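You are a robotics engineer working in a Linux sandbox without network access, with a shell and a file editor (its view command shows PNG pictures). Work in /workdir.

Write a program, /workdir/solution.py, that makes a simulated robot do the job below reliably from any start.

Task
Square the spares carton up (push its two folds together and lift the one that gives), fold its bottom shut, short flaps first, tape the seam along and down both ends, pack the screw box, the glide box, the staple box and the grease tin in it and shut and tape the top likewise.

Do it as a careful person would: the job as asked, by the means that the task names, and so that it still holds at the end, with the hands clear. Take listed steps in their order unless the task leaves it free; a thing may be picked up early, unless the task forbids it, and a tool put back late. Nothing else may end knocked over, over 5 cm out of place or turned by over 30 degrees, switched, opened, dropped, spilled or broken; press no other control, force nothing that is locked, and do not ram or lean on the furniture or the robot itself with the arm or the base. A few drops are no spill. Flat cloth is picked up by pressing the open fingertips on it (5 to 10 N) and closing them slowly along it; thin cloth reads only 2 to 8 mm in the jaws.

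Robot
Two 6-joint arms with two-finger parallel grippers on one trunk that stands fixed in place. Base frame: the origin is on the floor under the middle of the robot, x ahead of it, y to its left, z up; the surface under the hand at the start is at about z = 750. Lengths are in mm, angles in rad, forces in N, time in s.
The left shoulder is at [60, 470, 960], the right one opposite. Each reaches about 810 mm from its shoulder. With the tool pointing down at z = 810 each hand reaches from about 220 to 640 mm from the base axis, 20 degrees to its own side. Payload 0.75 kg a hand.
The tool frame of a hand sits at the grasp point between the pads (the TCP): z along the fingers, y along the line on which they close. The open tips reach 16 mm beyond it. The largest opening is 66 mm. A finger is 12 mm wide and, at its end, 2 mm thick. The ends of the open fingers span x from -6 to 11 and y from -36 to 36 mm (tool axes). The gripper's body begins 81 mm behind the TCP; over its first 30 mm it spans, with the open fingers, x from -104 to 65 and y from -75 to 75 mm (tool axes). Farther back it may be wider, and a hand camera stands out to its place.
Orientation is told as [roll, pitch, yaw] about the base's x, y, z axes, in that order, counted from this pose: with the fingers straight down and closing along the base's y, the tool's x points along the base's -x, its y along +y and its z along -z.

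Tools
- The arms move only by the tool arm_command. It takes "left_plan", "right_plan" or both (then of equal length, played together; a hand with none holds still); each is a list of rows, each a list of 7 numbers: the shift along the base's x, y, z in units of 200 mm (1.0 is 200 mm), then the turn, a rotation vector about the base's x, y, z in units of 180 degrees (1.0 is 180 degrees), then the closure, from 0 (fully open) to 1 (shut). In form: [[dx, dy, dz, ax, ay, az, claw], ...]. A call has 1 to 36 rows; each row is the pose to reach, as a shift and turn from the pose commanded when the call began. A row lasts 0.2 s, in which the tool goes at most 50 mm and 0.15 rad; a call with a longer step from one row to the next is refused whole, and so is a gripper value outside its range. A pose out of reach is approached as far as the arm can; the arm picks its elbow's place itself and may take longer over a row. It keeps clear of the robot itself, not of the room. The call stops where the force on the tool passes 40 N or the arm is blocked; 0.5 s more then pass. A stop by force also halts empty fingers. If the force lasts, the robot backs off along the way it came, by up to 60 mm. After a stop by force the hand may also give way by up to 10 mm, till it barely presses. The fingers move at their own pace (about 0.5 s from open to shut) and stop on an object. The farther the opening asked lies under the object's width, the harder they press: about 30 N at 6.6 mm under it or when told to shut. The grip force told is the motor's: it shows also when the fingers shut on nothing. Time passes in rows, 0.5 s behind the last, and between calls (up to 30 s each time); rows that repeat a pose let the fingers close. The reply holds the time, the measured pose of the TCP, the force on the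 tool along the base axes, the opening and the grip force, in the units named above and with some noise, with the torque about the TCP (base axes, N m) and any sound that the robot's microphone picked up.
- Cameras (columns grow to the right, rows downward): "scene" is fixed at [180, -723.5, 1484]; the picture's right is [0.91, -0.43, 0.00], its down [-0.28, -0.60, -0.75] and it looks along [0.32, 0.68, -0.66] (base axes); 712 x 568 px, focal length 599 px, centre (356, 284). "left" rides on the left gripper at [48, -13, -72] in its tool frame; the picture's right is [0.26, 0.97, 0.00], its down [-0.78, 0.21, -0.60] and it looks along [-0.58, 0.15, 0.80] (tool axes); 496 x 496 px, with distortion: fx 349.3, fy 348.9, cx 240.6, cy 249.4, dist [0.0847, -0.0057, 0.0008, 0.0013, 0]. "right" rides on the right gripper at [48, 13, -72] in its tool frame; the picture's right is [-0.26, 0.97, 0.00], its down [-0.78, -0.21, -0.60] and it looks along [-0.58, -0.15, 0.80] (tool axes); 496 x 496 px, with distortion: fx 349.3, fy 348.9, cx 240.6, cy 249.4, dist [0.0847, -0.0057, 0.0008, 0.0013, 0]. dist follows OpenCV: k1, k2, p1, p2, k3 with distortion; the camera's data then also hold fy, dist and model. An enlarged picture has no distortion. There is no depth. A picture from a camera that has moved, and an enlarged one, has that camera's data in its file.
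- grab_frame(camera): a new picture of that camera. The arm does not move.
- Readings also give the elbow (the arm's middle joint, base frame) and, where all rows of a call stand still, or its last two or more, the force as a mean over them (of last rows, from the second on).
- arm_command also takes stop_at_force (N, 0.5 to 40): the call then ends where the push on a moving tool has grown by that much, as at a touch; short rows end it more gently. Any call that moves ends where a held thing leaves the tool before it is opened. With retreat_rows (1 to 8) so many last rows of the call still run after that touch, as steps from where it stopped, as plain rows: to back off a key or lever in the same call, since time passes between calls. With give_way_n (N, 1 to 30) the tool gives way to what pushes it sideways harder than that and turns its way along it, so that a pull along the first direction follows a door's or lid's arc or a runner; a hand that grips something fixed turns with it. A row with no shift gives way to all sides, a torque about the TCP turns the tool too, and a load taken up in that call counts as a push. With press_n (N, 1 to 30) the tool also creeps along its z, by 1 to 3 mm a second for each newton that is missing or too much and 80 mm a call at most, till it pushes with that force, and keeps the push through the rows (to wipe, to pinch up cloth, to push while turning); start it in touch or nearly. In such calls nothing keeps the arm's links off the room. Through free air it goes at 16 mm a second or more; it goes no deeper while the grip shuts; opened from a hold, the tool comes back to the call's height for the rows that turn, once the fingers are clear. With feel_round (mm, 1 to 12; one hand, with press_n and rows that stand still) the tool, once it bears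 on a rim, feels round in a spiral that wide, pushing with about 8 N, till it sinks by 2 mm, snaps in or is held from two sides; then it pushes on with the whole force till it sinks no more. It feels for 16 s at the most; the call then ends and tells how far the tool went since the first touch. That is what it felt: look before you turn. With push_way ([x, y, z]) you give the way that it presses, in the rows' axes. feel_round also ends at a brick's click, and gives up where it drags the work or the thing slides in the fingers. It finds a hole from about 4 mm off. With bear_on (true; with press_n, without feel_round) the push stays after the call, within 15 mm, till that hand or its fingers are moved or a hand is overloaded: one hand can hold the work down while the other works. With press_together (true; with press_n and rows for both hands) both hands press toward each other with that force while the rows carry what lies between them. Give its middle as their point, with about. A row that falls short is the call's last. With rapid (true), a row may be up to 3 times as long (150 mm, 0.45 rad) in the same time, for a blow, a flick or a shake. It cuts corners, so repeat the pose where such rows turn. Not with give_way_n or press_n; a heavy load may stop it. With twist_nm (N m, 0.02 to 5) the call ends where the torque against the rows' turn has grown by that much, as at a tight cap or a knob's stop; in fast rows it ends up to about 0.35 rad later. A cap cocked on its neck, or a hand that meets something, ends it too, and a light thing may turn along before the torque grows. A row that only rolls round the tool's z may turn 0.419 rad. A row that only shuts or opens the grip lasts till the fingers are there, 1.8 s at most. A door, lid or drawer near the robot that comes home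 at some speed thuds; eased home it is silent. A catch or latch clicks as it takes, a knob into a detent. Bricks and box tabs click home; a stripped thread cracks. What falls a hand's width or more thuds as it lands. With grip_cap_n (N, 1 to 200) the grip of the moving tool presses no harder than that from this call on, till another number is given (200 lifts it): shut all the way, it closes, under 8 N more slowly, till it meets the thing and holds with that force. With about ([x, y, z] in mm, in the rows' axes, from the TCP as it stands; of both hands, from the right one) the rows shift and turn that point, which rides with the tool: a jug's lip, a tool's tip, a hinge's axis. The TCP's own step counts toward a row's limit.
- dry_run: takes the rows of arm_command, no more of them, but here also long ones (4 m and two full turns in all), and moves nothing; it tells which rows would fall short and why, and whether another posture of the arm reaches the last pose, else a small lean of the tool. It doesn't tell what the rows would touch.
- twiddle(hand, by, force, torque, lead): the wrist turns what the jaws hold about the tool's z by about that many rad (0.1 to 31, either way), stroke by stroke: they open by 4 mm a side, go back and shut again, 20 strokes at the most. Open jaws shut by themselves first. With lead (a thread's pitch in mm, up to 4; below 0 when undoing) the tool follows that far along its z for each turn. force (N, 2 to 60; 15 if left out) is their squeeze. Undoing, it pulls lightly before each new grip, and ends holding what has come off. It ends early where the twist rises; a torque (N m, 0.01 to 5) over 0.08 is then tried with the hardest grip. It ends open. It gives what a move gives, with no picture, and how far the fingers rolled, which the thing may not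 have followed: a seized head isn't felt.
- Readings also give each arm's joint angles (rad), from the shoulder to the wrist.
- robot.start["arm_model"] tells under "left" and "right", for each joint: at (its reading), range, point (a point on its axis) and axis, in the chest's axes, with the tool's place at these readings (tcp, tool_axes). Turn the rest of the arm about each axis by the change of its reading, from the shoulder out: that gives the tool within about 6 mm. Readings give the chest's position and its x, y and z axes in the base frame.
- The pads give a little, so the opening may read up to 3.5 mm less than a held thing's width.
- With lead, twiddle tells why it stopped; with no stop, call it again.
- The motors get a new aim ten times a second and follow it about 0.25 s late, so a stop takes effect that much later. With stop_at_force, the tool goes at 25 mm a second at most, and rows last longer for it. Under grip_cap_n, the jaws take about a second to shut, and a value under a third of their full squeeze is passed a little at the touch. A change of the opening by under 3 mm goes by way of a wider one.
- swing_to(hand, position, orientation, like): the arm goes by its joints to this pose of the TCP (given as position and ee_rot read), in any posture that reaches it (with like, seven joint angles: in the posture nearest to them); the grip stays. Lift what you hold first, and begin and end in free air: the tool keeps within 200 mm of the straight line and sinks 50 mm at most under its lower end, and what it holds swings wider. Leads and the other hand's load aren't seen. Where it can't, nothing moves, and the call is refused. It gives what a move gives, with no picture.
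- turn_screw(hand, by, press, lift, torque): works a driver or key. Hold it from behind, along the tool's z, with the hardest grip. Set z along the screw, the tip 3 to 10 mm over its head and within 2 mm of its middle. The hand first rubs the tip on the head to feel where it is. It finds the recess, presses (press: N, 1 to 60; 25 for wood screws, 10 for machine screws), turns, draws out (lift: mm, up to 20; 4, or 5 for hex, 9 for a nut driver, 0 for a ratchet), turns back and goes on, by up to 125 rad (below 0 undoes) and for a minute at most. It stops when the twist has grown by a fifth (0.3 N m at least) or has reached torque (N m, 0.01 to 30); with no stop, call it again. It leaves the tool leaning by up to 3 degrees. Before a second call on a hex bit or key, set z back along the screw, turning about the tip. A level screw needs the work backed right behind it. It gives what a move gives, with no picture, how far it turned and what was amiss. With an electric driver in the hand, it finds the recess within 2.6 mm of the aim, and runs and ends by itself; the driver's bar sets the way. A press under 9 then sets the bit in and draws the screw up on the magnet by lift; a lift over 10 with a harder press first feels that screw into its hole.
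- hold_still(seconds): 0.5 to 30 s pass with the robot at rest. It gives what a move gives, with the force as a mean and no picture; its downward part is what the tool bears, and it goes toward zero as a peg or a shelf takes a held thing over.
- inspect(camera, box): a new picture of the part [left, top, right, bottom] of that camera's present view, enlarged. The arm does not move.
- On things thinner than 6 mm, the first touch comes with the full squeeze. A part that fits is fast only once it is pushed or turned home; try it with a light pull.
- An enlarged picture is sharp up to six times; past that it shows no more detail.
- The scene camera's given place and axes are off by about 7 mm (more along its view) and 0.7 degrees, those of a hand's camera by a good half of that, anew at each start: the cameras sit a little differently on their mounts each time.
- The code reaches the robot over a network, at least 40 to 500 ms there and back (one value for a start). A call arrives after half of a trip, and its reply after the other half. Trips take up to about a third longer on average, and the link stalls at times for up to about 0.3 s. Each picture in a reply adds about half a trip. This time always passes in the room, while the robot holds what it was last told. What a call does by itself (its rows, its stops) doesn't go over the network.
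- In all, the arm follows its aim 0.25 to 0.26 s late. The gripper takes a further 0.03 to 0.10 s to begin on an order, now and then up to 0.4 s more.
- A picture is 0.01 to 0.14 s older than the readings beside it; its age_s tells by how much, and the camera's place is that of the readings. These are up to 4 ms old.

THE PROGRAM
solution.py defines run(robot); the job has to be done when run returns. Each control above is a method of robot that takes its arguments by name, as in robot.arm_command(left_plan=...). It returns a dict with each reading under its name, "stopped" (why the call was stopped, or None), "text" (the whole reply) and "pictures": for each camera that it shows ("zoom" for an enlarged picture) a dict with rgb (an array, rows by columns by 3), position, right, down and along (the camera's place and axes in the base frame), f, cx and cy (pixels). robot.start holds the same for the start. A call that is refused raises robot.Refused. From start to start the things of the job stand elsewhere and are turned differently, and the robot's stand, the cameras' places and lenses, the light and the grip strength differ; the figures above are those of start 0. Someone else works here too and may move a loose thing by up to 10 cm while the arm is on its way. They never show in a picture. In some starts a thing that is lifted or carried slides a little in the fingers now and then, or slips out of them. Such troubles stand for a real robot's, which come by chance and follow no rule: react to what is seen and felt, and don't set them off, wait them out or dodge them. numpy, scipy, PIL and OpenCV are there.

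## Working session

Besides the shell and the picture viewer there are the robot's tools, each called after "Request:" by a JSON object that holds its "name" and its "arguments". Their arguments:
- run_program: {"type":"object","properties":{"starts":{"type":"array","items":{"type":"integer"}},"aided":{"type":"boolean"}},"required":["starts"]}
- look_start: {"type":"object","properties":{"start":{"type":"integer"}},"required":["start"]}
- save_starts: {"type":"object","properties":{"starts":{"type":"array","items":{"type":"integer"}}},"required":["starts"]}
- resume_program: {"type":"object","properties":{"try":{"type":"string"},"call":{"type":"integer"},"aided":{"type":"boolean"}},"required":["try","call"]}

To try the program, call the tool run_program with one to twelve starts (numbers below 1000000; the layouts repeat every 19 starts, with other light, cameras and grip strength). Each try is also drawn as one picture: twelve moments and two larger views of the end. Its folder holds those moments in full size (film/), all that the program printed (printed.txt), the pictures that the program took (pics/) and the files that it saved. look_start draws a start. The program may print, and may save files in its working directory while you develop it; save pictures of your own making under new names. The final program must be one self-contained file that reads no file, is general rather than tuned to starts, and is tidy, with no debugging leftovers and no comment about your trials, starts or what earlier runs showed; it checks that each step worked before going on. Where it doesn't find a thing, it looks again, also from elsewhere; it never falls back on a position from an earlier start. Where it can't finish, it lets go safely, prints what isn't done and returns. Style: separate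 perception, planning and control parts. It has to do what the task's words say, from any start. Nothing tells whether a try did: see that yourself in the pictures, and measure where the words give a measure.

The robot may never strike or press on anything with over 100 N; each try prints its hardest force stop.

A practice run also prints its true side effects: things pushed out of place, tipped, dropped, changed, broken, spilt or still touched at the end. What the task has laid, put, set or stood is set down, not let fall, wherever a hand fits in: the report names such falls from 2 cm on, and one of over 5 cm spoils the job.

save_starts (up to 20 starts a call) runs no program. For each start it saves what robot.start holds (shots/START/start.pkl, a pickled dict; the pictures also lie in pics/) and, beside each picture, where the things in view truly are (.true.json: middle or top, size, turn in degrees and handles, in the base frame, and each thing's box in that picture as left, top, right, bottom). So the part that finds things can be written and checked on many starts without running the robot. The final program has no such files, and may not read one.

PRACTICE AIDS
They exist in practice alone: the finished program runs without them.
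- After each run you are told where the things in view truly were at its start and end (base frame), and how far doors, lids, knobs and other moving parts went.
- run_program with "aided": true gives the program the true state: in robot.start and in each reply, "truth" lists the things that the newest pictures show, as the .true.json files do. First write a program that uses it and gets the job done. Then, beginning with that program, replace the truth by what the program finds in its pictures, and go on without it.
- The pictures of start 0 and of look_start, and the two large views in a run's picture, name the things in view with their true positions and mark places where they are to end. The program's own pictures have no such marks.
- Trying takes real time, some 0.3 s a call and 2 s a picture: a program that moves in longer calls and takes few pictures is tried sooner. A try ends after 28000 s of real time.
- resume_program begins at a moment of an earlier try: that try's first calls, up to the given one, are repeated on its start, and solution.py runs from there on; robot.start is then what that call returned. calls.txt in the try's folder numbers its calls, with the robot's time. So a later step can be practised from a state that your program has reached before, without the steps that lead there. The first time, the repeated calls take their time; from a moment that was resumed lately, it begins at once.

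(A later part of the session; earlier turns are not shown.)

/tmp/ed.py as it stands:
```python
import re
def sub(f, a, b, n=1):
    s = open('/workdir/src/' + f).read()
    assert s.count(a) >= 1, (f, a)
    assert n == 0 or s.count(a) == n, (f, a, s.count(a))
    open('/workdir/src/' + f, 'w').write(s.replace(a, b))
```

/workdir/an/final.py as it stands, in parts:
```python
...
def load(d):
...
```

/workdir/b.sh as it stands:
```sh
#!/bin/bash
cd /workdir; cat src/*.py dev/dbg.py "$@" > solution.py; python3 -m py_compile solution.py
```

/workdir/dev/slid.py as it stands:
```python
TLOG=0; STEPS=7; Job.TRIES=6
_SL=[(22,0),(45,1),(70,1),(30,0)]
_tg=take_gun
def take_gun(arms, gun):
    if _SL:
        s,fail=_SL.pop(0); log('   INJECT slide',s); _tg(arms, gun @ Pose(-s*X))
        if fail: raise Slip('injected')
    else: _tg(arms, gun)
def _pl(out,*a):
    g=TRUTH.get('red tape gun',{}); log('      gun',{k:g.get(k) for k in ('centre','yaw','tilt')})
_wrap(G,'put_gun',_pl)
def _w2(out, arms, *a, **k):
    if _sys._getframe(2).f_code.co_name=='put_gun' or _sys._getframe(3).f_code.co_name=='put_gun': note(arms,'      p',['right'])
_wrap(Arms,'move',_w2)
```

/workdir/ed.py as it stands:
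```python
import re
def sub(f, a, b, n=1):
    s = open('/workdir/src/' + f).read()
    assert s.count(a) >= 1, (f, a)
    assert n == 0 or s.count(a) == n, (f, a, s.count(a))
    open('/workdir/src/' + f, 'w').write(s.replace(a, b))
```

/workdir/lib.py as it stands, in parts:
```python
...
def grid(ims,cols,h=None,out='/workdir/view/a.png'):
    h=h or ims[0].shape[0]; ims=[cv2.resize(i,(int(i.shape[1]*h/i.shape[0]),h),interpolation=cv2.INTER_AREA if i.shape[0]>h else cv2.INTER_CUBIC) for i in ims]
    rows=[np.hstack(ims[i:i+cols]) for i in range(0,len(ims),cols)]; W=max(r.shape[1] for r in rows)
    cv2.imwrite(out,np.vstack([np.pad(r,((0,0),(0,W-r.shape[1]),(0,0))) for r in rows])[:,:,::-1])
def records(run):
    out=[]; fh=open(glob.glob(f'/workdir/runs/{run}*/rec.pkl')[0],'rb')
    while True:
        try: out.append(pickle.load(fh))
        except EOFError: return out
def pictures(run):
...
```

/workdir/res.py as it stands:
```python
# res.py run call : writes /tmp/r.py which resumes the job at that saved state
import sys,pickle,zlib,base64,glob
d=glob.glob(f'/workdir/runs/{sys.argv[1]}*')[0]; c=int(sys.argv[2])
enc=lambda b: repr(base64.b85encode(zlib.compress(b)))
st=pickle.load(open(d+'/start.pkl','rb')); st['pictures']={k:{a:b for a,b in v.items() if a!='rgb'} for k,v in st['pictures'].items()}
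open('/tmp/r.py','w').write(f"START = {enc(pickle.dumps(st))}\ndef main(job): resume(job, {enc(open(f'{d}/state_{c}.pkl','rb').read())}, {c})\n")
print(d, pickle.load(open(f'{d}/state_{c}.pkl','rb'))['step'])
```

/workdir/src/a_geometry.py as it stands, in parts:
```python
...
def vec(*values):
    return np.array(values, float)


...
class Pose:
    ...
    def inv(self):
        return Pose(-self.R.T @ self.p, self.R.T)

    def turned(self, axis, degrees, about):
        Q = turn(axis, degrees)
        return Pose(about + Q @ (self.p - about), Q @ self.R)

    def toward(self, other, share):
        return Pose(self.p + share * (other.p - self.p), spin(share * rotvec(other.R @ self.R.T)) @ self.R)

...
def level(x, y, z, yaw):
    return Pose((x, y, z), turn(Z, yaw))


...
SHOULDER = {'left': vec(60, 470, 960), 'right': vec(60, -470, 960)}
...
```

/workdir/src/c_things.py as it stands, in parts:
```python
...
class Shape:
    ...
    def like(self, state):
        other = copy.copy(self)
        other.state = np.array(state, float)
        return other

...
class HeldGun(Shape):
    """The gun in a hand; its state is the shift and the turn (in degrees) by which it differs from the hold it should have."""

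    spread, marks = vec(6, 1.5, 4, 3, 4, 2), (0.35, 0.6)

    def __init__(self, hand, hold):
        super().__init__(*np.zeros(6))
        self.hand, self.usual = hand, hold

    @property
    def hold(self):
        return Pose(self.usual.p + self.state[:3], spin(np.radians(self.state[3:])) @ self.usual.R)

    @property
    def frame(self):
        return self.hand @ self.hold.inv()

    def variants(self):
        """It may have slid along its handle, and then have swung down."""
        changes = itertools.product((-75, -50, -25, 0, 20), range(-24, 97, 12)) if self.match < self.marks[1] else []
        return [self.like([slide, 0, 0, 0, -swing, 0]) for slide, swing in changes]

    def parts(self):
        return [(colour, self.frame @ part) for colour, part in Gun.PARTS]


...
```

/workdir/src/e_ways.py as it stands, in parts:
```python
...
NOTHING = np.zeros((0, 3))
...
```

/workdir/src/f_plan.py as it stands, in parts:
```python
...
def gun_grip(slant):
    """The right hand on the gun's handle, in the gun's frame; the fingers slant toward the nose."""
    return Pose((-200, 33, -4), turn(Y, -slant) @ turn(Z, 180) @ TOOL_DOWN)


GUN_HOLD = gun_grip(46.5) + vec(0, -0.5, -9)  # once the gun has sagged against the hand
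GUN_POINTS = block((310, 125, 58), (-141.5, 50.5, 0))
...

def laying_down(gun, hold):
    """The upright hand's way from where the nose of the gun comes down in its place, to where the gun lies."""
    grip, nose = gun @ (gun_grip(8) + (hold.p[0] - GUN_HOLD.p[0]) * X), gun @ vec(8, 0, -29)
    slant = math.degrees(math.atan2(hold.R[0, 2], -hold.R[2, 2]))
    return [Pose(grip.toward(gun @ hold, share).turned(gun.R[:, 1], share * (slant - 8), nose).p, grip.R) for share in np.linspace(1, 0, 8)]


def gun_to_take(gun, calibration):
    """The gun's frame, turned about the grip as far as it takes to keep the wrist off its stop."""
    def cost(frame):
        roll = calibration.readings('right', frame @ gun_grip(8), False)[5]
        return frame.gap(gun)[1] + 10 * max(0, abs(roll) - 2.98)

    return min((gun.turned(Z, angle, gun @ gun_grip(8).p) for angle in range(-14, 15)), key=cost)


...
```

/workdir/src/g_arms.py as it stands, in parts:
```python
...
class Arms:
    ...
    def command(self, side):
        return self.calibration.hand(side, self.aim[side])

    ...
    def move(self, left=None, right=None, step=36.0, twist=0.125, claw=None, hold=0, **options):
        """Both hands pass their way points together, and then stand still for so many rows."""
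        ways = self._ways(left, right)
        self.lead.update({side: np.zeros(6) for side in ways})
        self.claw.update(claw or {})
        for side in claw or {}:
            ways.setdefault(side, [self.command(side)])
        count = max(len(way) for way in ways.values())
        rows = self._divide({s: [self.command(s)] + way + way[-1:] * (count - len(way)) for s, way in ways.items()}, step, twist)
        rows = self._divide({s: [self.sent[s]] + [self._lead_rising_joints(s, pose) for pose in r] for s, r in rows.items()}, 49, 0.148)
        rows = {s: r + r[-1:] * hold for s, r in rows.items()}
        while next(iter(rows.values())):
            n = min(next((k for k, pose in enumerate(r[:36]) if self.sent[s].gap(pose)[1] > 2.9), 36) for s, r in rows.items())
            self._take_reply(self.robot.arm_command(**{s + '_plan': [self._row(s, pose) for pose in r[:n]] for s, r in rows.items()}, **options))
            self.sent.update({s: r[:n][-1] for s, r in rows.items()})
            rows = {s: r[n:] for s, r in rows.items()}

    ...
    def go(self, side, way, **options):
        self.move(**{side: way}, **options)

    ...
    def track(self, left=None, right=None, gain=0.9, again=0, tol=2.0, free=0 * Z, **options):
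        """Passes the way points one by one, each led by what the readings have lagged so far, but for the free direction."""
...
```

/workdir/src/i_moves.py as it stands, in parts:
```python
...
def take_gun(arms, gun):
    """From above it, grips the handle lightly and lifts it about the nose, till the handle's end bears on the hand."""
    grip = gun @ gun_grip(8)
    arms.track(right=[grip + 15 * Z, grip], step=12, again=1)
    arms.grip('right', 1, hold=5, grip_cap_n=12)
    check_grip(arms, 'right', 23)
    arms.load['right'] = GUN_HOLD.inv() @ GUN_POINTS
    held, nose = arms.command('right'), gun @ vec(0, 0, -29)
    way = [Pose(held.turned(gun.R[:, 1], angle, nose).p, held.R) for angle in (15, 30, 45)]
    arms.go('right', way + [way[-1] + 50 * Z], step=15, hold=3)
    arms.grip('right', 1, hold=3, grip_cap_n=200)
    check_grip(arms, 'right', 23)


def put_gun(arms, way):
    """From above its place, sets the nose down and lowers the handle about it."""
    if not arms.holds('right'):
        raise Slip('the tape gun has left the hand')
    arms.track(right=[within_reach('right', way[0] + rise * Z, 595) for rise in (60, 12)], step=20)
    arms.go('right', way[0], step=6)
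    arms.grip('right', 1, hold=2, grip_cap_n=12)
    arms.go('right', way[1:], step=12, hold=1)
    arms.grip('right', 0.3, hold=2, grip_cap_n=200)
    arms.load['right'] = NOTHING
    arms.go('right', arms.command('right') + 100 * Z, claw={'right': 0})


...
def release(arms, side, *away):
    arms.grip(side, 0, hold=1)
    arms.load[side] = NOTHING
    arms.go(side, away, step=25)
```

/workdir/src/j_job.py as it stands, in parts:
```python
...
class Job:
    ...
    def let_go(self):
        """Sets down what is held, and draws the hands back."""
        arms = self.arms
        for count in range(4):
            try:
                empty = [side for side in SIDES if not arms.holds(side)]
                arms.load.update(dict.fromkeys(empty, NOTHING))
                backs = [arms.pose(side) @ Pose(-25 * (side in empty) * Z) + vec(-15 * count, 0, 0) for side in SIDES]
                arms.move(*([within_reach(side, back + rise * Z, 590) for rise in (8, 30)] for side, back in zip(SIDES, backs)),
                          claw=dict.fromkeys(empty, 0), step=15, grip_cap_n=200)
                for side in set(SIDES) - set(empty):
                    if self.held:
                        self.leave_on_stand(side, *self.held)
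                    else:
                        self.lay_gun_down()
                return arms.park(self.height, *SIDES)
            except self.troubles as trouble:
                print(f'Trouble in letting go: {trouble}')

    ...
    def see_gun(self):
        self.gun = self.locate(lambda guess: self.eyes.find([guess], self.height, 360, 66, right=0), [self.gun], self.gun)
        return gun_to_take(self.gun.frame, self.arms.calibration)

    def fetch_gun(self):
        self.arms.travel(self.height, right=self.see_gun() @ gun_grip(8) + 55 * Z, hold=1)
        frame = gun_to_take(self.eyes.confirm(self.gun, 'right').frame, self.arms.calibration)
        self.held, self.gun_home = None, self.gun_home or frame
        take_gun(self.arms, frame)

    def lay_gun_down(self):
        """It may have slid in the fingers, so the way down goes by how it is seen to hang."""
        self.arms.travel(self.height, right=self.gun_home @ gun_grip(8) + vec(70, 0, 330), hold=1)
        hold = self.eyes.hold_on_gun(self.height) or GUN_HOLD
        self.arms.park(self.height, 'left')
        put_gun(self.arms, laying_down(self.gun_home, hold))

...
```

```bash
cd /workdir && cat > /tmp/e.py <<'E'
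from ed import sub
sub('f_plan.py','''def laying_down(gun, hold):
    """The upright hand's way from where the nose of the gun comes down in its place, to where the gun lies."""
    grip, nose = gun @ (gun_grip(8) + (hold.p[0] - GUN_HOLD.p[0]) * X), gun @ vec(8, 0, -29)
    slant = math.degrees(math.atan2(hold.R[0, 2], -hold.R[2, 2]))
    return [Pose(grip.toward(gun @ hold, share).turned(gun.R[:, 1], share * (slant - 8), nose).p, grip.R) for share in np.linspace(1, 0, 8)]
''','''def on_gun(gun):
    """The hand on the lying gun. Near the arm's base it leans away, to keep its camera off that."""
    reach = np.linalg.norm((gun @ GUN_HOLD.p - SHOULDER['right'])[:2])
    return gun @ gun_grip(np.clip((reach - 235) / 2.5, -18, UPRIGHT))


def gun_arc(gun, hold, more=0):
    """The hand's way from the lying gun to where that, held so, rests on its nose alone, or by so many degrees more."""
    grip, nose = on_gun(gun @ Pose(max(hold.p[0] - GUN_HOLD.p[0], -40) * X)), gun @ vec(6, 0, -29)
    tilt = math.degrees(math.atan2(hold.R[0, 2], -hold.R[2, 2])) - UPRIGHT + more
    return [Pose(grip.toward(gun @ hold, share).turned(gun.R[:, 1], share * tilt, nose).p, grip.toward(gun @ gun_grip(UPRIGHT), share).R)
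            for share in np.linspace(0, 1, 7)]
''')
sub('f_plan.py','''GUN_HOLD = gun_grip(46.5)''','''UPRIGHT = 8  # the hand's slant as it lifts the gun
GUN_HOLD = gun_grip(46.5)''')
sub('f_plan.py','''frame @ gun_grip(8), False)''','''on_gun(frame), False)''')
sub('f_plan.py','''gun @ gun_grip(8).p) for''','''on_gun(gun).p) for''')
sub('i_moves.py','''    grip = gun @ gun_grip(8)
    arms.track(right=[grip + 15 * Z, grip], step=12, again=1)''','''    grip, *way = gun_arc(gun, GUN_HOLD, 6)
    arms.track(right=[grip + 15 * Z, grip], step=12, again=1)''')
sub('i_moves.py','''    held, nose = arms.command('right'), gun @ vec(0, 0, -29)
    way = [Pose(held.turned(gun.R[:, 1], angle, nose).p, held.R) for angle in (15, 30, 45)]
    arms.go('right', way + [way[-1] + 50 * Z], step=15, hold=3)''','''    arms.go('right', [pose + (arms.command('right').p - grip.p) for pose in way + [way[-1] + 55 * Z]], step=15, hold=3)''')
sub('i_moves.py','''def put_gun(arms, way):
    """From above its place, sets the nose down and lowers the handle about it."""
''','''def put_gun(arms, gun, hold):
    """From above its place, sets the nose down and lowers the handle about it."""
    way = gun_arc(gun, hold)[::-1]
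''')
sub('i_moves.py','''    arms.grip('right', 0.3, hold=2, grip_cap_n=200)
    arms.load['right'] = NOTHING
''','''    arms.grip('right', 0.3, hold=2, grip_cap_n=200)
''')
sub('i_moves.py','''    arms.grip(side, 0, hold=1)
    arms.load[side] = NOTHING
''','''    arms.grip(side, 0, hold=1)
''')
sub('g_arms.py','''        for side in claw or {}:
            ways.setdefault(side, [self.command(side)])
''','''        for side, closure in (claw or {}).items():
            ways.setdefault(side, [self.command(side)])
            self.load[side] = self.load[side] if closure > 0.5 else NOTHING
''')
sub('j_job.py','''                arms.load.update(dict.fromkeys(empty, NOTHING))
''','')
sub('j_job.py','''vec(-15 * count, 0, 0)''','''(0, -20, 20)[count % 3] * X''')
sub('j_job.py','''        for count in range(4):
            try:
                empty''','''        for count in range(5):
            try:
                empty''')
sub('j_job.py','''self.see_gun() @ gun_grip(8) + 55 * Z''','''on_gun(self.see_gun()) + 55 * Z''')
sub('j_job.py','''self.gun_home @ gun_grip(8) + vec(70''','''self.gun_home @ gun_grip(UPRIGHT) + vec(70''')
sub('j_job.py','''put_gun(self.arms, laying_down(self.gun_home, hold))''','''put_gun(self.arms, self.gun_home, hold)''')
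E
./py /tmp/e.py; grep -n "gun_grip(8)" src/*.py; cat > /tmp/a.py <<'E'
from lib import *
gun=level(500,-533,779,0)
for p in gun_arc(gun,GUN_HOLD,6): print(p.p, np.degrees(np.arcsin(p.R[0,2])).round(1))
held=gun@gun_grip(8)
for a in (15,30,45): print(held.turned(Y,a,gun@vec(0,0,-29)).p)
h=HeldGun(Pose(),GUN_HOLD).like([-45,0,0,0,-45,0]).hold
for p in gun_arc(gun,h): print(p.p, np.degrees(np.arcsin(p.R[0,2])).round(1), (p@h.inv()@GUN_POINTS)[:,2].min().round())
E
./py /tmp/a.py
```

```text
[ 300. -500.  775.] 2.8
[ 304.76 -500.08  799.89] 3.6
[ 312.5  -500.17  824.  ] 4.5
[ 323.1  -500.25  846.98] 5.4
[ 336.41 -500.33  868.47] 6.3
[ 352.21 -500.42  888.17] 7.1
[ 370.28 -500.5   905.8 ] 8.0
[ 313.29 -500.    825.91]
[ 339.29 -500.    871.65]
[ 376.26 -500.    909.1 ]
[ 260. -500.  775.] -13.1 514.0
[ 272.06 -500.08  832.18] -9.6 570.0
[ 297.26 -500.17  885.09] -6.1 623.0
[ 334.26 -500.25  930.77] -2.5 670.0
[ 381.06 -500.33  966.61] 1.0 708.0
[ 435.13 -500.42  990.56] 4.5 732.0
[ 493.48 -500.5  1001.2 ] 8.0 743.0
```

```bash
cd /workdir && sed -i 's/^_SL=.*/_SL=[(22,0),(45,1),(56,1),(30,0)]/' dev/slid.py && python3 res.py 096 140 && ./b.sh dev/spy.py /tmp/r.py dev/slid.py && echo built
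```

```text
/workdir/runs/096_start105 tape the bottom
built
```

Request:
{"name": "resume_program", "arguments": {"try": "096_start105", "call": 140, "aided": true}}

```text
start 105: the program ran to its end; ended at 1222 s after 351 calls; force stops 1, the hardest at 46 N; side effects: none; picture: runs/099_start105/film.png
truly, at the start (base frame, mm): spares carton middle [336.0, -64.0, 752.0], turned -93.0 degrees; screw box middle [300.0, 220.0, 771.0], turned 19.0 degrees; spares carton inside top [294.0, -62.0, 828.0], turned -93.0 degrees; glide box middle [353.0, 348.0, 781.0], turned 19.0 degrees; staple box middle [386.0, 252.0, 768.0], turned 19.0 degrees; grease tin middle [266.0, 318.0, 774.0], turned 19.0 degrees; spares carton left wall middle [338.0, -29.0, 758.0], turned to 2.0 degrees (shut 90.0, open 0.0); spares carton left top flap middle [420.0, -33.0, 758.0], turned to 0.0 degrees (shut 90.0, open 0.0); spares carton front top flap middle [422.0, -68.0, 752.0], turned to 0.0 degrees (shut 90.0, open 0.0); spares carton left bottom flap middle [255.0, -24.0, 758.0], turned to 0.0 degrees (shut 90.0, open 0.0); spares carton front bottom flap middle [250.0, -59.0, 752.0], turned to 0.0 degrees (shut 90.0, open 0.0); spares carton back wall middle [328.0, -213.0, 761.0], turned to 178.0 degrees (shut 90.0, open 0.0); spares carton back top flap middle [414.0, -218.0, 761.0], turned to 0.0 degrees (shut 90.0, open 0.0); spares carton back bottom flap middle [242.0, -209.0, 761.0], turned to 0.0 degrees (shut 90.0, open 0.0); spares carton right wall middle [326.0, -249.0, 754.0], turned to 2.0 degrees (shut 90.0, open 0.0); spares carton right top flap middle [408.0, -253.0, 754.0], turned to -0.0 degrees (shut 90.0, open 0.0)
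truly, at the end (base frame, mm): spares carton middle [387.0, -101.0, 800.0], turned -55.0 degrees; screw box middle [335.0, -155.0, 773.0], turned 34.0 degrees; glide box middle [353.0, 348.0, 781.0], turned 19.0 degrees; staple box middle [386.0, 252.0, 768.0], turned 19.0 degrees; grease tin middle [266.0, 318.0, 774.0], turned 19.0 degrees; spares carton right top flap middle [390.0, -239.0, 882.0], turned to -0.0 degrees (shut 90.0, open 0.0); spares carton front top flap middle [397.0, -95.0, 884.0], turned to -17.7 degrees (shut 90.0, open 0.0); spares carton back top flap middle [255.0, -201.0, 884.0], turned to -18.2 degrees (shut 90.0, open 0.0); carton leaflet middle [670.0, -160.0, 963.0], turned -90.0 degrees
truly, parts that move: spares carton left wall turns from 90 (shut) to 0 (open) degrees: 2 at the start, 2 to 87.5 on the way, 87.5 at the end; spares carton left top flap turns from 90 (shut) to 0 (open) degrees: 0 at the start, 0 to 0 on the way, 0 at the end; spares carton front top flap turns from 90 (shut) to 0 (open) degrees: 0 at the start, -40.3 to 1.4 on the way, -17.7 at the end; spares carton left bottom flap turns from 90 (shut) to 0 (open) degrees: 0 at the start, 0 to 90.4 on the way, 89.8 at the end; spares carton front bottom flap turns from 90 (shut) to 0 (open) degrees: 0 at the start, 0 to 90.3 on the way, 90.1 at the end; spares carton back wall turns from 90 (shut) to 0 (open) degrees: 178 at the start, 92.5 to 178 on the way, 92.5 at the end; spares carton back top flap turns from 90 (shut) to 0 (open) degrees: 0 at the start, -41.5 to 2.2 on the way, -18.2 at the end; spares carton back bottom flap turns from 90 (shut) to 0 (open) degrees: 0 at the start, 0 to 90.4 on the way, 90 at the end
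Trouble on try 1 to tape the bottom: the tape gun does not sit in the hand as it should
Trouble on try 2 to tape the bottom: injected
Trouble on try 3 to tape the bottom: injected
Trouble in letting go: stopped in row 17 (right hand): the force on the tool passed its limit at 46 N (the readings are from after the stop); the commanded pose is now the measured one
Trouble on try 4 to tape the bottom: the tape gun does not sit in the hand as it should
The carton is packed, shut and taped.
```

```bash
cd /workdir && cut -c1-170 runs/099*/log.txt | grep -v "heard\|see carton" | head -120
```

```text
== tape the bottom 0 t=317 c=140
    see tape gun [393,-474,750,0,-1] m=0.86 d=0.8 | true 396,-470,779 yaw 0.0 t=317 c=142
    conf tape gun [394,-474,750,0,-1] m=0.71 d=0.3 | true 396,-470,779 yaw 0.0 t=328 c=145
   INJECT slide 22
    take_gun done   t=343 c=150
    hold [-15.6, 1.0, 0.4, 3.5, -4.4, 1.0] m=0.60 d=1.0 first m=0.60 n=1 o=22.1 t=362 c=157
      true [-13.9, 1.3, 1.9] [5.0, -5.1, 2.3]
   TROUBLE Trouble('the tape gun does not sit in the hand as it should') t=362 c=158 @ tape:1799 < <lambda>:1625
     t=362 | l p=201,-11,1255 e=0,1,5 a=0.7 F=1,-9,6 o=65.7 | r p=362,-186,1231 e=0,1,-4 a=0.8 F=-3,-4,-7 o=22.1
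    hold [-13.8, 0.2, -2.3, 4.8, -5.2, 1.6] m=0.66 d=1.5 first m=0.66 n=1 o=22.0 t=383 c=166
      true [-15.2, -3.9, -1.9] [1.6, -5.3, 2.6]
      p t=392 | r p=352,-499,970 e=-4,0,-2 a=1.1 F=0,0,1 o=22.0
      p t=394 | r p=355,-498,923 e=-4,0,-3 a=0.9 F=-1,0,0 o=22.0
      p t=395 | r p=352,-498,912 e=-4,0,0 a=0.7 F=-7,1,12 o=22.0
      p t=397 | r p=352,-498,912 e=-4,1,0 a=0.9 F=-8,2,11 o=22.3
      p t=401 | r p=285,-502,775 e=-1,0,0 a=0.9 F=2,0,3 o=21.8
      p t=403 | r p=284,-501,774 e=-1,1,-1 a=0.2 F=1,0,4 o=45.8
      p t=405 | r p=288,-502,874 e=2,-1,-1 a=0.3 F=1,0,-6 o=66.0
    put_gun done   t=405 c=175
      gun {'centre': [354.0, -480.0, 779.0], 'yaw': 1.0, 'tilt': 0}
== tape the bottom 1 t=423 c=182
    see tape gun [388,-473,749,1,-1] m=0.85 d=0.8 | true 390,-470,779 yaw 1.0 t=433 c=184
    conf tape gun [389,-474,749,1,-1] m=0.73 d=0.5 | true 390,-470,779 yaw 1.0 t=443 c=187
   INJECT slide 45
    take_gun done   t=458 c=192
   TROUBLE Slip('injected') t=458 c=193 @ take_gun:2023 < fetch_gun:1775 < tape:1794 < <lambda>:1625
     t=458 | l p=243,29,1152 e=0,-3,-2 a=0.1 F=-1,2,-1 o=65.7 | r p=322,-503,961 e=2,-1,0 a=0.3 F=1,0,-8 o=22.2
    hold [-33.5, 0.1, -9.5, 1.4, -43.3, -0.7] m=0.70 d=1.4 first m=0.04 n=18 o=21.6 t=472 c=200
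      true [-33.9, -2.1, -11.2] [3.4, -42.3, -1.4]
      p t=483 | r p=476,-493,1045 e=-1,0,-3 a=1.3 F=-9,1,-7 o=21.6
      p t=485 | r p=476,-493,998 e=-3,0,-5 a=2.1 F=1,0,0 o=21.6
      p t=486 | r p=477,-491,991 e=0,2,3 a=1.2 F=5,0,14 o=21.6
      p t=487 | r p=478,-490,991 e=1,2,3 a=1.3 F=3,1,11 o=21.9
      p t=494 | r p=265,-502,776 e=-1,1,1 a=0.5 F=3,0,5 o=21.9
      p t=496 | r p=264,-502,775 e=-2,1,0 a=0.2 F=2,0,4 o=45.8
      p t=498 | r p=268,-504,874 e=2,-1,-1 a=0.4 F=-1,0,-6 o=66.1
    put_gun done   t=498 c=209
      gun {'centre': [354.0, -478.0, 779.0], 'yaw': 2.0, 'tilt': 0}
== tape the bottom 2 t=516 c=216
    see tape gun [388,-471,749,2,-1] m=0.85 d=0.8 | true 390,-467,779 yaw 2.0 t=526 c=218
    conf tape gun [388,-472,750,2,-1] m=0.72 d=0.3 | true 390,-467,779 yaw 2.0 t=536 c=221
   INJECT slide 56
    take_gun done   t=552 c=226
   TROUBLE Slip('injected') t=552 c=227 @ take_gun:2023 < fetch_gun:1775 < tape:1794 < <lambda>:1625
     t=552 | l p=245,30,1152 e=2,-2,-2 a=0.3 F=-1,2,-1 o=65.7 | r p=311,-501,961 e=1,0,1 a=0.2 F=2,0,-9 o=22.2
    hold [-41.9, 0.0, -9.9, 4.2, -41.5, -0.8] m=0.72 d=1.5 first m=0.04 n=17 o=21.8 t=565 c=234
      true [-42.6, -0.8, -11.6] [5.1, -41.8, -2.4]
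      p t=576 | r p=467,-493,1052 e=-2,0,-3 a=1.2 F=-9,1,-6 o=21.8
      p t=578 | r p=468,-493,1006 e=-2,0,-4 a=1.8 F=2,1,5 o=21.7
      p t=579 | r p=469,-492,999 e=1,1,4 a=1.3 F=1,1,11 o=22.3
      p t=581 | r p=470,-488,997 e=1,5,2 a=2.1 F=2,2,11 o=23.1
      ! stopped 585.0 stopped in row 17 (right hand): the force on the tool passed its limit at 46 N (the readings are from after the stop); t
    hold NONE first m=0.05 n=9 o=15.3 t=604 c=251
      p t=618 | r p=351,-500,948 e=-3,-1,-2 a=1.1 F=-1,0,0 o=15.2
      p t=620 | r p=355,-498,903 e=-2,0,-2 a=1.1 F=1,0,1 o=15.2
      p t=621 | r p=354,-499,890 e=0,0,-1 a=0.4 F=-1,0,4 o=15.3
      p t=623 | r p=354,-499,889 e=-1,0,-1 a=0.4 F=-2,0,3 o=15.4
      p t=626 | r p=299,-502,775 e=0,-2,0 a=0.7 F=2,0,4 o=14.9
      p t=628 | r p=298,-502,774 e=-2,-1,-1 a=0.5 F=-1,0,3 o=46.6
      p t=629 | r p=303,-502,876 e=3,-1,1 a=0.5 F=0,0,-6 o=65.4
    put_gun done   t=629 c=259
      gun {'centre': [418.0, -482.0, 781.0], 'yaw': 2.0, 'tilt': 3}
== tape the bottom 3 t=647 c=266
    see tape gun [454,-474,750,2,-2] m=0.88 d=1.0 | true 454,-471,781 yaw 2.0 t=657 c=268
    conf tape gun [453,-474,750,2,1] m=0.62 d=0.4 | true 454,-471,781 yaw 2.0 t=667 c=271
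   INJECT slide 30
    take_gun done   t=683 c=276
    hold [-36.9, -0.2, 1.4, -1.4, -19.6, 1.2] m=0.59 d=1.2 first m=0.10 n=14 o=21.8 t=701 c=283
      true [-34.5, 2.0, 3.5] [-0.0, -19.9, 0.9]
   TROUBLE Trouble('the tape gun does not sit in the hand as it should') t=701 c=284 @ tape:1799 < <lambda>:1625
     t=701 | l p=203,-13,1249 e=0,1,2 a=0.5 F=1,-10,6 o=65.7 | r p=362,-187,1228 e=1,-2,-7 a=1.3 F=5,4,-2 o=21.8
    hold [-36.1, 0.3, 0.7, 0.8, -19.2, 0.9] m=0.68 d=1.6 first m=0.15 n=14 o=21.8 t=729 c=292
      true [-37.5, -3.1, 0.1] [0.5, -19.4, 0.5]
      p t=741 | r p=388,-498,1020 e=-2,-1,-4 a=1.2 F=0,0,1 o=21.8
      p t=742 | r p=389,-497,975 e=-3,-1,-4 a=1.2 F=0,0,0 o=21.8
      p t=744 | r p=388,-496,967 e=-3,1,4 a=0.2 F=-6,0,18 o=21.9
      p t=745 | r p=388,-495,967 e=-2,2,4 a=0.1 F=-8,2,16 o=22.0
      p t=751 | r p=263,-503,776 e=0,0,1 a=0.2 F=-2,2,11 o=21.9
      p t=753 | r p=262,-504,774 e=-1,-1,-1 a=0.2 F=-1,0,4 o=45.9
      p t=754 | r p=265,-502,875 e=1,0,0 a=0.4 F=-1,1,-5 o=65.8
    put_gun done   t=754 c=301
      gun {'centre': [348.0, -479.0, 779.0], 'yaw': 3.0, 'tilt': 0}
== tape the bottom 4 t=773 c=308
    see tape gun [381,-471,750,2,-1] m=0.87 d=0.5 | true 383,-468,779 yaw 3.0 t=783 c=310
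    conf tape gun [382,-471,749,2,-1] m=0.90 d=0.5 | true 383,-468,779 yaw 3.0 t=794 c=313
    take_gun done   t=809 c=318
    hold [-3.4, 0.4, 1.3, 0.5, -0.5, 0.5] m=0.61 d=0.9 first m=0.61 n=1 o=21.9 t=827 c=325
      true [-1.4, 1.0, 3.6] [-0.2, -0.9, 1.4]
    lay_strip done   t=896 c=354
    hold [-7.6, 0.2, -2.0, -0.8, -0.1, 1.6] m=0.68 d=1.5 first m=0.68 n=1 o=21.8 t=919 c=363
      true [-9.3, -3.4, -1.5] [-2.1, 0.7, 3.9]
      p t=928 | r p=343,-500,951 e=-4,-1,-3 a=1.1 F=0,-1,0 o=21.7
      p t=930 | r p=346,-499,907 e=-5,-2,-2 a=1.1 F=0,-1,1 o=21.7
      p t=931 | r p=344,-499,893 e=-3,0,-1 a=0.3 F=-3,1,6 o=21.8
      p t=932 | r p=343,-498,892 e=-4,0,-2 a=0.5 F=-5,1,5 o=22.1
      p t=936 | r p=292,-502,775 e=0,-1,0 a=0.5 F=2,-1,4 o=22.1
      p t=938 | r p=291,-502,775 e=0,-1,0 a=0.2 F=2,0,4 o=46.0
      p t=939 | r p=294,-502,877 e=2,-1,2 a=0.4 F=0,0,-5 o=66.2
    put_gun done   t=939 c=372
      gun {'centre': [355.0, -479.0, 779.0], 'yaw': 2.0, 'tilt': 0}
    cover [1.0, 1.0, 1.0]
    see tape gun [389,-472,749,2,-1] m=0.89 d=0.9 | true 391,-468,779 yaw 2.0 t=961 c=379
== lay it on its side 0 t=961 c=379
    carry done   t=1001 c=392
== stand it upright 0 t=1016 c=399
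    carry done   t=1055 c=411
== place it for packing 0 t=1071 c=418
    slide done   t=1092 c=425
== open its flaps wide 0 t=1095 c=429
    splay_long_flaps done   t=1111 c=434
== pack the screw box 0 t=1115 c=438
    see screw box [299,219,753,-71] m=0.72 d=1.0 | true 300,220,771 yaw 109 t=1127 c=441
    conf screw box [300,216,753,109] m=0.75 d=0.2 | true 300,220,771 yaw 109 t=1132 c=444
    set_down done 0.9  t=1153 c=457
    see screw box [124,-1,832,-90] m=0.79 d=0.8 | true 126,1,850 yaw 90 t=1169 c=463
    conf screw box [124,3,832,-90] m=0.72 d=0.2 | true 126,1,850 yaw 90 t=1174 c=466
    set_down done 1.1  t=1197 c=481
    conf screw box [333,-159,755,-56] m=0.94 d=0.7 | true 335,-155,773 yaw 124 t=1202 c=485
END t=1222 c=491
```

```bash
cd /workdir; ls runs/099*/pics | grep png | sort -n | sed -n '20,75p' | tr '\n' ' '; ls runs/099*/*.jpg | xargs -n1 basename | tr '\n' ' '; cat > /tmp/a.py <<'E'
from lib import *
R=records('099')
for i,(n,k,r,s,e) in enumerate(R):
    if 575<r.get('t',0)<600 and n=='arm_command': print(i,round(r['t']),np.round(r['right_position']),np.round(r['right_ft_force']),r['right_opening'],r['right_finger_force'],len(k.get('right_plan',[])),r['stopped'])
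P=[p for p in pictures('099') if 560<p.last['t']<606]
print([(p.side,p.last['t']) for p in P])
grid([p.rgb[::-1,::-1] for p in P],4,450)
E
./py /tmp/a.py
```

```text
236_left.png 237_scene.png 246_scene.png 251_left.png 252_right.png 255_right.png 258_right.png 264_scene.png 265_scene.png 269_left.png 271_left.png 272_scene.png 287_left.png 289_left.png 298_scene.png 303_left.png 304_right.png 306_right.png 310_right.png 316_scene.png 320_left.png 322_left.png 323_scene.png 324_scene.png 329_left.png 331_left.png 332_scene.png 341_scene.png 346_left.png 347_right.png 349_right.png 352_right.png 359_scene.png 363_left.png 365_left.png 366_scene.png 368_left.png 396_scene.png 402_left.png 404_left.png 405_scene.png 414_scene.png 417_left.png 418_right.png 420_right.png 435_scene.png 440_left.png 441_right.png 455_scene.png 460_left.png 461_right.png 469_scene.png 471_left.png 472_right.png 478_scene.png 480_left.png v01_take_gun.jpg v02_hold.jpg v03_trouble.jpg v04_hold.jpg v05_put_gun.jpg v06_take_gun.jpg v07_trouble.jpg v08_hold.jpg v09_put_gun.jpg v10_take_gun.jpg v11_trouble.jpg v12_hold.jpg v13_put_gun.jpg v14_take_gun.jpg v15_hold.jpg v16_trouble.jpg v17_hold.jpg v18_put_gun.jpg v19_take_gun.jpg v20_hold.jpg v21_lay_strip.jpg v22_hold.jpg v23_put_gun.jpg v24_carry.jpg v25_carry.jpg v26_slide.jpg v27_splay_long_flaps.jpg v28_set_down.jpg v29_set_down.jpg 96 576 [ 469. -489. 1052.] [-9.  1. -6.] 21.8 30.2 6 None
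97 578 [ 471. -489. 1006.] [2. 1. 5.] 21.7 30.8 3 None
98 579 [ 472. -488.  999.] [ 1.  1. 11.] 22.3 32.6 3 None
99 581 [ 472. -484.  997.] [ 3.  2. 11.] 23.1 13.7 3 None
100 585 [ 329. -491.  926.] [ 1. -0. -8.] 18.1 6.0 31 stopped in row 17 (right hand): the force on the tool passed its limit at 46 N (the readings are from after the stop); the commanded pose is now the measured one
101 587 [ 315. -491.  963.] [  2.  -1. -11.] 15.3 33.2 5 None
102 589 [ 316. -490. 1191.] [ -6.   0. -11.] 15.3 33.0 7 None
104 593 [ 372. -497. 1100.] [10. -2.  1.] 15.3 32.8 8 None
105 594 [ 371. -497. 1100.] [10. -2.  0.] 15.3 33.0 0 None
[('left', 560.5), ('left', 564.9), ('left', 600.5), ('left', 604.2)]
```

View /workdir/view/a.png

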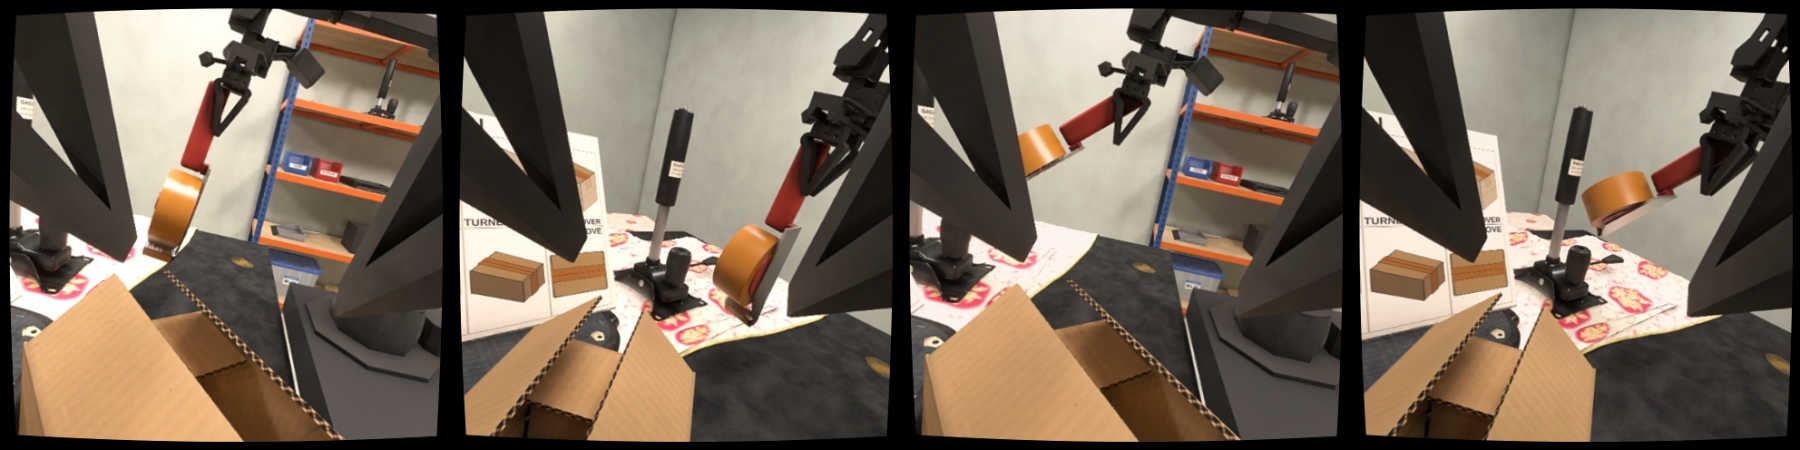

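```bash
cd /workdir && cat > /tmp/e.py <<'E'
from ed import sub
sub('c_things.py','vec(6, 1.5, 4, 3, 4, 2), (0.35, 0.6)','vec(6, 1.5, 4, 3, 4, 2), (0.35, 0.45)')
E
./py /tmp/e.py; diff -ru old/src_093 src | grep -v "^diff\|^---\|^+++" | cut -c1-170 | head -230
```

```text
@@ -158,7 +158,7 @@
 class HeldGun(Shape):
     """The gun in a hand; its state is the shift and the turn (in degrees) by which it differs from the hold it should have."""
 
-    spread, marks = vec(6, 1.5, 4, 3, 4, 2), (0.35, 0.6)
+    spread, marks = vec(6, 1.5, 4, 3, 4, 2), (0.35, 0.45)
 
     def __init__(self, hand, hold):
         super().__init__(*np.zeros(6))
@@ -172,6 +172,11 @@
     def frame(self):
         return self.hand @ self.hold.inv()
 
+    def variants(self):
+        """It may have slid along its handle, and then have swung down."""
+        changes = itertools.product((-75, -50, -25, 0, 20), range(-24, 97, 12)) if self.match < self.marks[1] else []
+        return [self.like([slide, 0, 0, 0, -swing, 0]) for slide, swing in changes]
+
     def parts(self):
         return [(colour, self.frame @ part) for colour, part in Gun.PARTS]
 
@@ -195,17 +195,37 @@
     return Pose((-200, 33, -4), turn(Y, -slant) @ turn(Z, 180) @ TOOL_DOWN)
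 
 
+UPRIGHT = 8  # the hand's slant as it lifts the gun
 GUN_HOLD = gun_grip(46.5) + vec(0, -0.5, -9)  # once the gun has sagged against the hand
 GUN_POINTS = block((310, 125, 58), (-141.5, 50.5, 0))
 
 
+def is_firm(hold):
+    """Whether the end of the handle still bears on the hand."""
+    return hold.p[0] > GUN_HOLD.p[0] - 10 and np.all(np.less(hold.gap(GUN_HOLD), (20, 0.2)))
+
+
+def on_gun(gun):
+    """The hand on the lying gun. Near the arm's base it leans away, to keep its camera off that."""
+    reach = np.linalg.norm((gun @ GUN_HOLD.p - SHOULDER['right'])[:2])
+    return gun @ gun_grip(np.clip((reach - 235) / 2.5, -18, UPRIGHT))
+
+
+def gun_arc(gun, hold, more=0):
+    """The hand's way from the lying gun to where that, held so, rests on its nose alone, or by so many degrees more."""
+    grip, nose = on_gun(gun @ Pose(max(hold.p[0] - GUN_HOLD.p[0], -40) * X)), gun @ vec(6, 0, -29)
+    tilt = math.degrees(math.atan2(hold.R[0, 2], -hold.R[2, 2])) - UPRIGHT + more
+    return [Pose(grip.toward(gun @ hold, share).turned(gun.R[:, 1], share * tilt, nose).p, grip.toward(gun @ gun_grip(UPRIGHT), share).R)
+            for share in np.linspace(0, 1, 7)]
+
+
 def gun_to_take(gun, calibration):
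     """The gun's frame, turned about the grip as far as it takes to keep the wrist off its stop."""
     def cost(frame):
-        roll = calibration.readings('right', frame @ gun_grip(8), False)[5]
+        roll = calibration.readings('right', on_gun(frame), False)[5]
         return frame.gap(gun)[1] + 10 * max(0, abs(roll) - 2.98)
 
-    return min((gun.turned(Z, angle, gun @ gun_grip(8).p) for angle in range(-14, 15)), key=cost)
+    return min((gun.turned(Z, angle, on_gun(gun).p) for angle in range(-14, 15)), key=cost)
 
 
 class Strip:
@@ -38,6 +38,9 @@
     def opening(self, side):
         return self.last[side + '_opening']
 
+    def holds(self, side):
+        return len(self.load[side]) > 0 and self.opening(side) > 12
+
     def look(self, side):
         data = self.robot.grab_frame(camera=side)['pictures'][side]
         joints = posture(side, camera_pose(data) @ self.calibration.mount[side].inv(), self.flipped[side])
@@ -86,8 +89,9 @@
         ways = self._ways(left, right)
         self.lead.update({side: np.zeros(6) for side in ways})
         self.claw.update(claw or {})
-        for side in claw or {}:
+        for side, closure in (claw or {}).items():
             ways.setdefault(side, [self.command(side)])
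+            self.load[side] = self.load[side] if closure > 0.5 else NOTHING
         count = max(len(way) for way in ways.values())
         rows = self._divide({s: [self.command(s)] + way + way[-1:] * (count - len(way)) for s, way in ways.items()}, step, twist)
         rows = self._divide({s: [self.sent[s]] + [self._lead_rising_joints(s, pose) for pose in r] for s, r in rows.items()}, 49, 0.148)
@@ -54,14 +54,12 @@
         return seen
 
     def hold_on_gun(self, height):
-        """How the right hand holds the gun, as the left camera sees it."""
+        """How the right hand holds the gun, if the left camera can see that."""
         guess = HeldGun(self.arms.pose('right'), GUN_HOLD)
         self.pictures = []
         for around in (-25, 20):
             self.pictures += self.views(height, guess.frame @ vec(-130, 45, 0), 340, 25, left=around)
-        gun = refine(guess, self.pictures, (24, 16, 10, 6, 4, 3, 3))
-        if gun.match < gun.marks[0]:
-            raise Trouble('the tape gun does not sit in the hand as it should')
-        return gun.hold
+        gun = best_of([refine(guess, self.pictures, (24, 16, 10, 6, 4, 3, 3))], self.pictures)
+        return gun and gun.hold
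 
 
@@ -150,30 +150,26 @@
 
 def take_gun(arms, gun):
     """From above it, grips the handle lightly and lifts it about the nose, till the handle's end bears on the hand."""
-    grip = gun @ gun_grip(8)
+    grip, *way = gun_arc(gun, GUN_HOLD, 6)
     arms.track(right=[grip + 15 * Z, grip], step=12, again=1)
     arms.grip('right', 1, hold=5, grip_cap_n=12)
     check_grip(arms, 'right', 23)
     arms.load['right'] = GUN_HOLD.inv() @ GUN_POINTS
-    held, nose = arms.command('right'), gun @ vec(0, 0, -29)
-    way = [Pose(held.turned(gun.R[:, 1], angle, nose).p, held.R) for angle in (15, 30, 45)]
-    arms.go('right', way + [way[-1] + 50 * Z], step=15, hold=3)
+    arms.go('right', [pose + (arms.command('right').p - grip.p) for pose in way + [way[-1] + 55 * Z]], step=15, hold=3)
     arms.grip('right', 1, hold=3, grip_cap_n=200)
     check_grip(arms, 'right', 23)
 
 
-def put_gun(arms, height, gun, hold):
-    """Sets the nose down where it lay, and lowers the handle about it."""
-    grip, nose = gun @ gun_grip(8), gun @ vec(0, 0, -29)
-    slant = math.degrees(math.atan2(hold.R[0, 2], -hold.R[2, 2]))
-    way = [Pose(grip.toward(gun @ hold, share).turned(gun.R[:, 1], share * (slant - 8), nose).p, grip.R) for share in np.linspace(1, 0, 6)]
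-    arms.travel(height, right=way[0] + 100 * Z)
-    arms.track(right=[way[0] + 60 * Z, way[0] + 12 * Z], step=20)
+def put_gun(arms, gun, hold):
+    """From above its place, sets the nose down and lowers the handle about it."""
+    way = gun_arc(gun, hold)[::-1]
+    if not arms.holds('right'):
+        raise Slip('the tape gun has left the hand')
+    arms.track(right=[within_reach('right', way[0] + rise * Z, 595) for rise in (60, 12)], step=20)
     arms.go('right', way[0], step=6)
     arms.grip('right', 1, hold=2, grip_cap_n=12)
     arms.go('right', way[1:], step=12, hold=1)
     arms.grip('right', 0.3, hold=2, grip_cap_n=200)
-    arms.load['right'] = NOTHING
     arms.go('right', arms.command('right') + 100 * Z, claw={'right': 0})
 
 
@@ -228,7 +224,6 @@
 
 def release(arms, side, *away):
     arms.grip(side, 0, hold=1)
-    arms.load[side] = NOTHING
     arms.go(side, away, step=25)
 
 
@@ -11,7 +11,7 @@
         self.arms = Arms(robot)
         self.eyes, self.troubles = Eyes(self.arms), (Trouble, robot.Refused, np.linalg.LinAlgError)
         self.carton = self.bench = self.gun = self.gun_home = self.held = None
-        self.hoped, self.items, self.packed, self.hold, self.cover, self.strips = [], {}, [], GUN_HOLD, 0, 0
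+        self.hoped, self.items, self.packed, self.cover, self.strips = [], {}, [], 0, 0
 
     def steps(self):
         """For each step: its name, what it takes, and what shows that it is done."""
@@ -76,18 +76,17 @@
     def let_go(self):
         """Sets down what is held, and draws the hands back."""
         arms = self.arms
-        for count in range(4):
+        for count in range(5):
             try:
-                empty = [side for side in SIDES if not len(arms.load[side]) or arms.opening(side) < 12]
-                arms.load.update(dict.fromkeys(empty, NOTHING))
-                backs = [arms.pose(side) @ Pose(-25 * (side in empty) * Z) + vec(-15 * count, 0, 0) for side in SIDES]
+                empty = [side for side in SIDES if not arms.holds(side)]
+                backs = [arms.pose(side) @ Pose(-25 * (side in empty) * Z) + (0, -20, 20)[count % 3] * X for side in SIDES]
                 arms.move(*([within_reach(side, back + rise * Z, 590) for rise in (8, 30)] for side, back in zip(SIDES, backs)),
                           claw=dict.fromkeys(empty, 0), step=15, grip_cap_n=200)
                 for side in set(SIDES) - set(empty):
                     if self.held:
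                         self.leave_on_stand(side, *self.held)
                     else:
-                        put_gun(arms, self.height, self.gun_home, self.hold)
+                        self.lay_gun_down()
                 return arms.park(self.height, *SIDES)
             except self.troubles as trouble:
                 print(f'Trouble in letting go: {trouble}')
@@ -185,25 +184,34 @@
         return gun_to_take(self.gun.frame, self.arms.calibration)
 
     def fetch_gun(self):
-        self.arms.travel(self.height, right=self.see_gun() @ gun_grip(8) + 55 * Z, hold=1)
+        self.arms.travel(self.height, right=on_gun(self.see_gun()) + 55 * Z, hold=1)
         frame = gun_to_take(self.eyes.confirm(self.gun, 'right').frame, self.arms.calibration)
-        self.held, self.hold, self.gun_home = None, GUN_HOLD, self.gun_home or frame
+        self.held, self.gun_home = None, self.gun_home or frame
         take_gun(self.arms, frame)
 
+    def lay_gun_down(self):
+        """It may have slid in the fingers, so the way down goes by how it is seen to hang."""
+        self.arms.travel(self.height, right=self.gun_home @ gun_grip(UPRIGHT) + vec(70, 0, 330), hold=1)
+        hold = self.eyes.hold_on_gun(self.height) or GUN_HOLD
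+        self.arms.park(self.height, 'left')
+        put_gun(self.arms, self.gun_home, hold)
+
     def gun_is_back(self):
         middles = [frame @ Pose(GUN_POINTS.mean(0)) for frame in (self.see_gun(), self.gun_home)]
         return np.all(np.less(middles[0].gap(middles[1]), (30, 0.25)))
 
     def put_gun_back(self, _):
         self.fetch_gun()
-        put_gun(self.arms, self.height, self.gun_home, self.hold)
+        self.lay_gun_down()
 
     def tape(self, _):
         arms, eyes = self.arms, self.eyes
         self.fetch_gun()
-        strip = Strip(self.carton.pose, self.hold)
+        strip = Strip(self.carton.pose, GUN_HOLD)
         arms.travel(self.height, right=strip.hand(*strip.ABOVE), hold=1)
-        strip.hold = self.hold = eyes.hold_on_gun(self.height)
+        strip.hold = eyes.hold_on_gun(self.height)
+        if not strip.hold or not is_firm(strip.hold):
+            raise Trouble('the tape gun does not sit in the hand as it should')
         self.carton = eyes.find([self.carton], self.height, 400, 52, left=0)
         if self.carton.pose.gap(strip.box)[0] > 8:
             raise Trouble('the carton has been moved')
@@ -213,7 +221,7 @@
         self.strips += 1
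         arms.move(arms.pose('left') + 100 * Z, arms.pose('right') + 130 * Z)
         arms.move(arms.command('left') + vec(-30, 130, 70), strip.hand(*strip.ABOVE), claw={'left': 0})
-        put_gun(arms, self.height, self.gun_home, self.hold)
+        self.lay_gun_down()
 
     def take(self, side, item, hold):
         self.arms.park(self.height, OTHER[side])
```

```bash
cd /workdir && cat src/*.py > solution.py && python3 -m py_compile solution.py && cp -r src old/src_100 && python3 -m pyflakes solution.py 2>&1 | head; wc -l solution.py
```

```text
python3.13: No module named pyflakes
1854 solution.py
```

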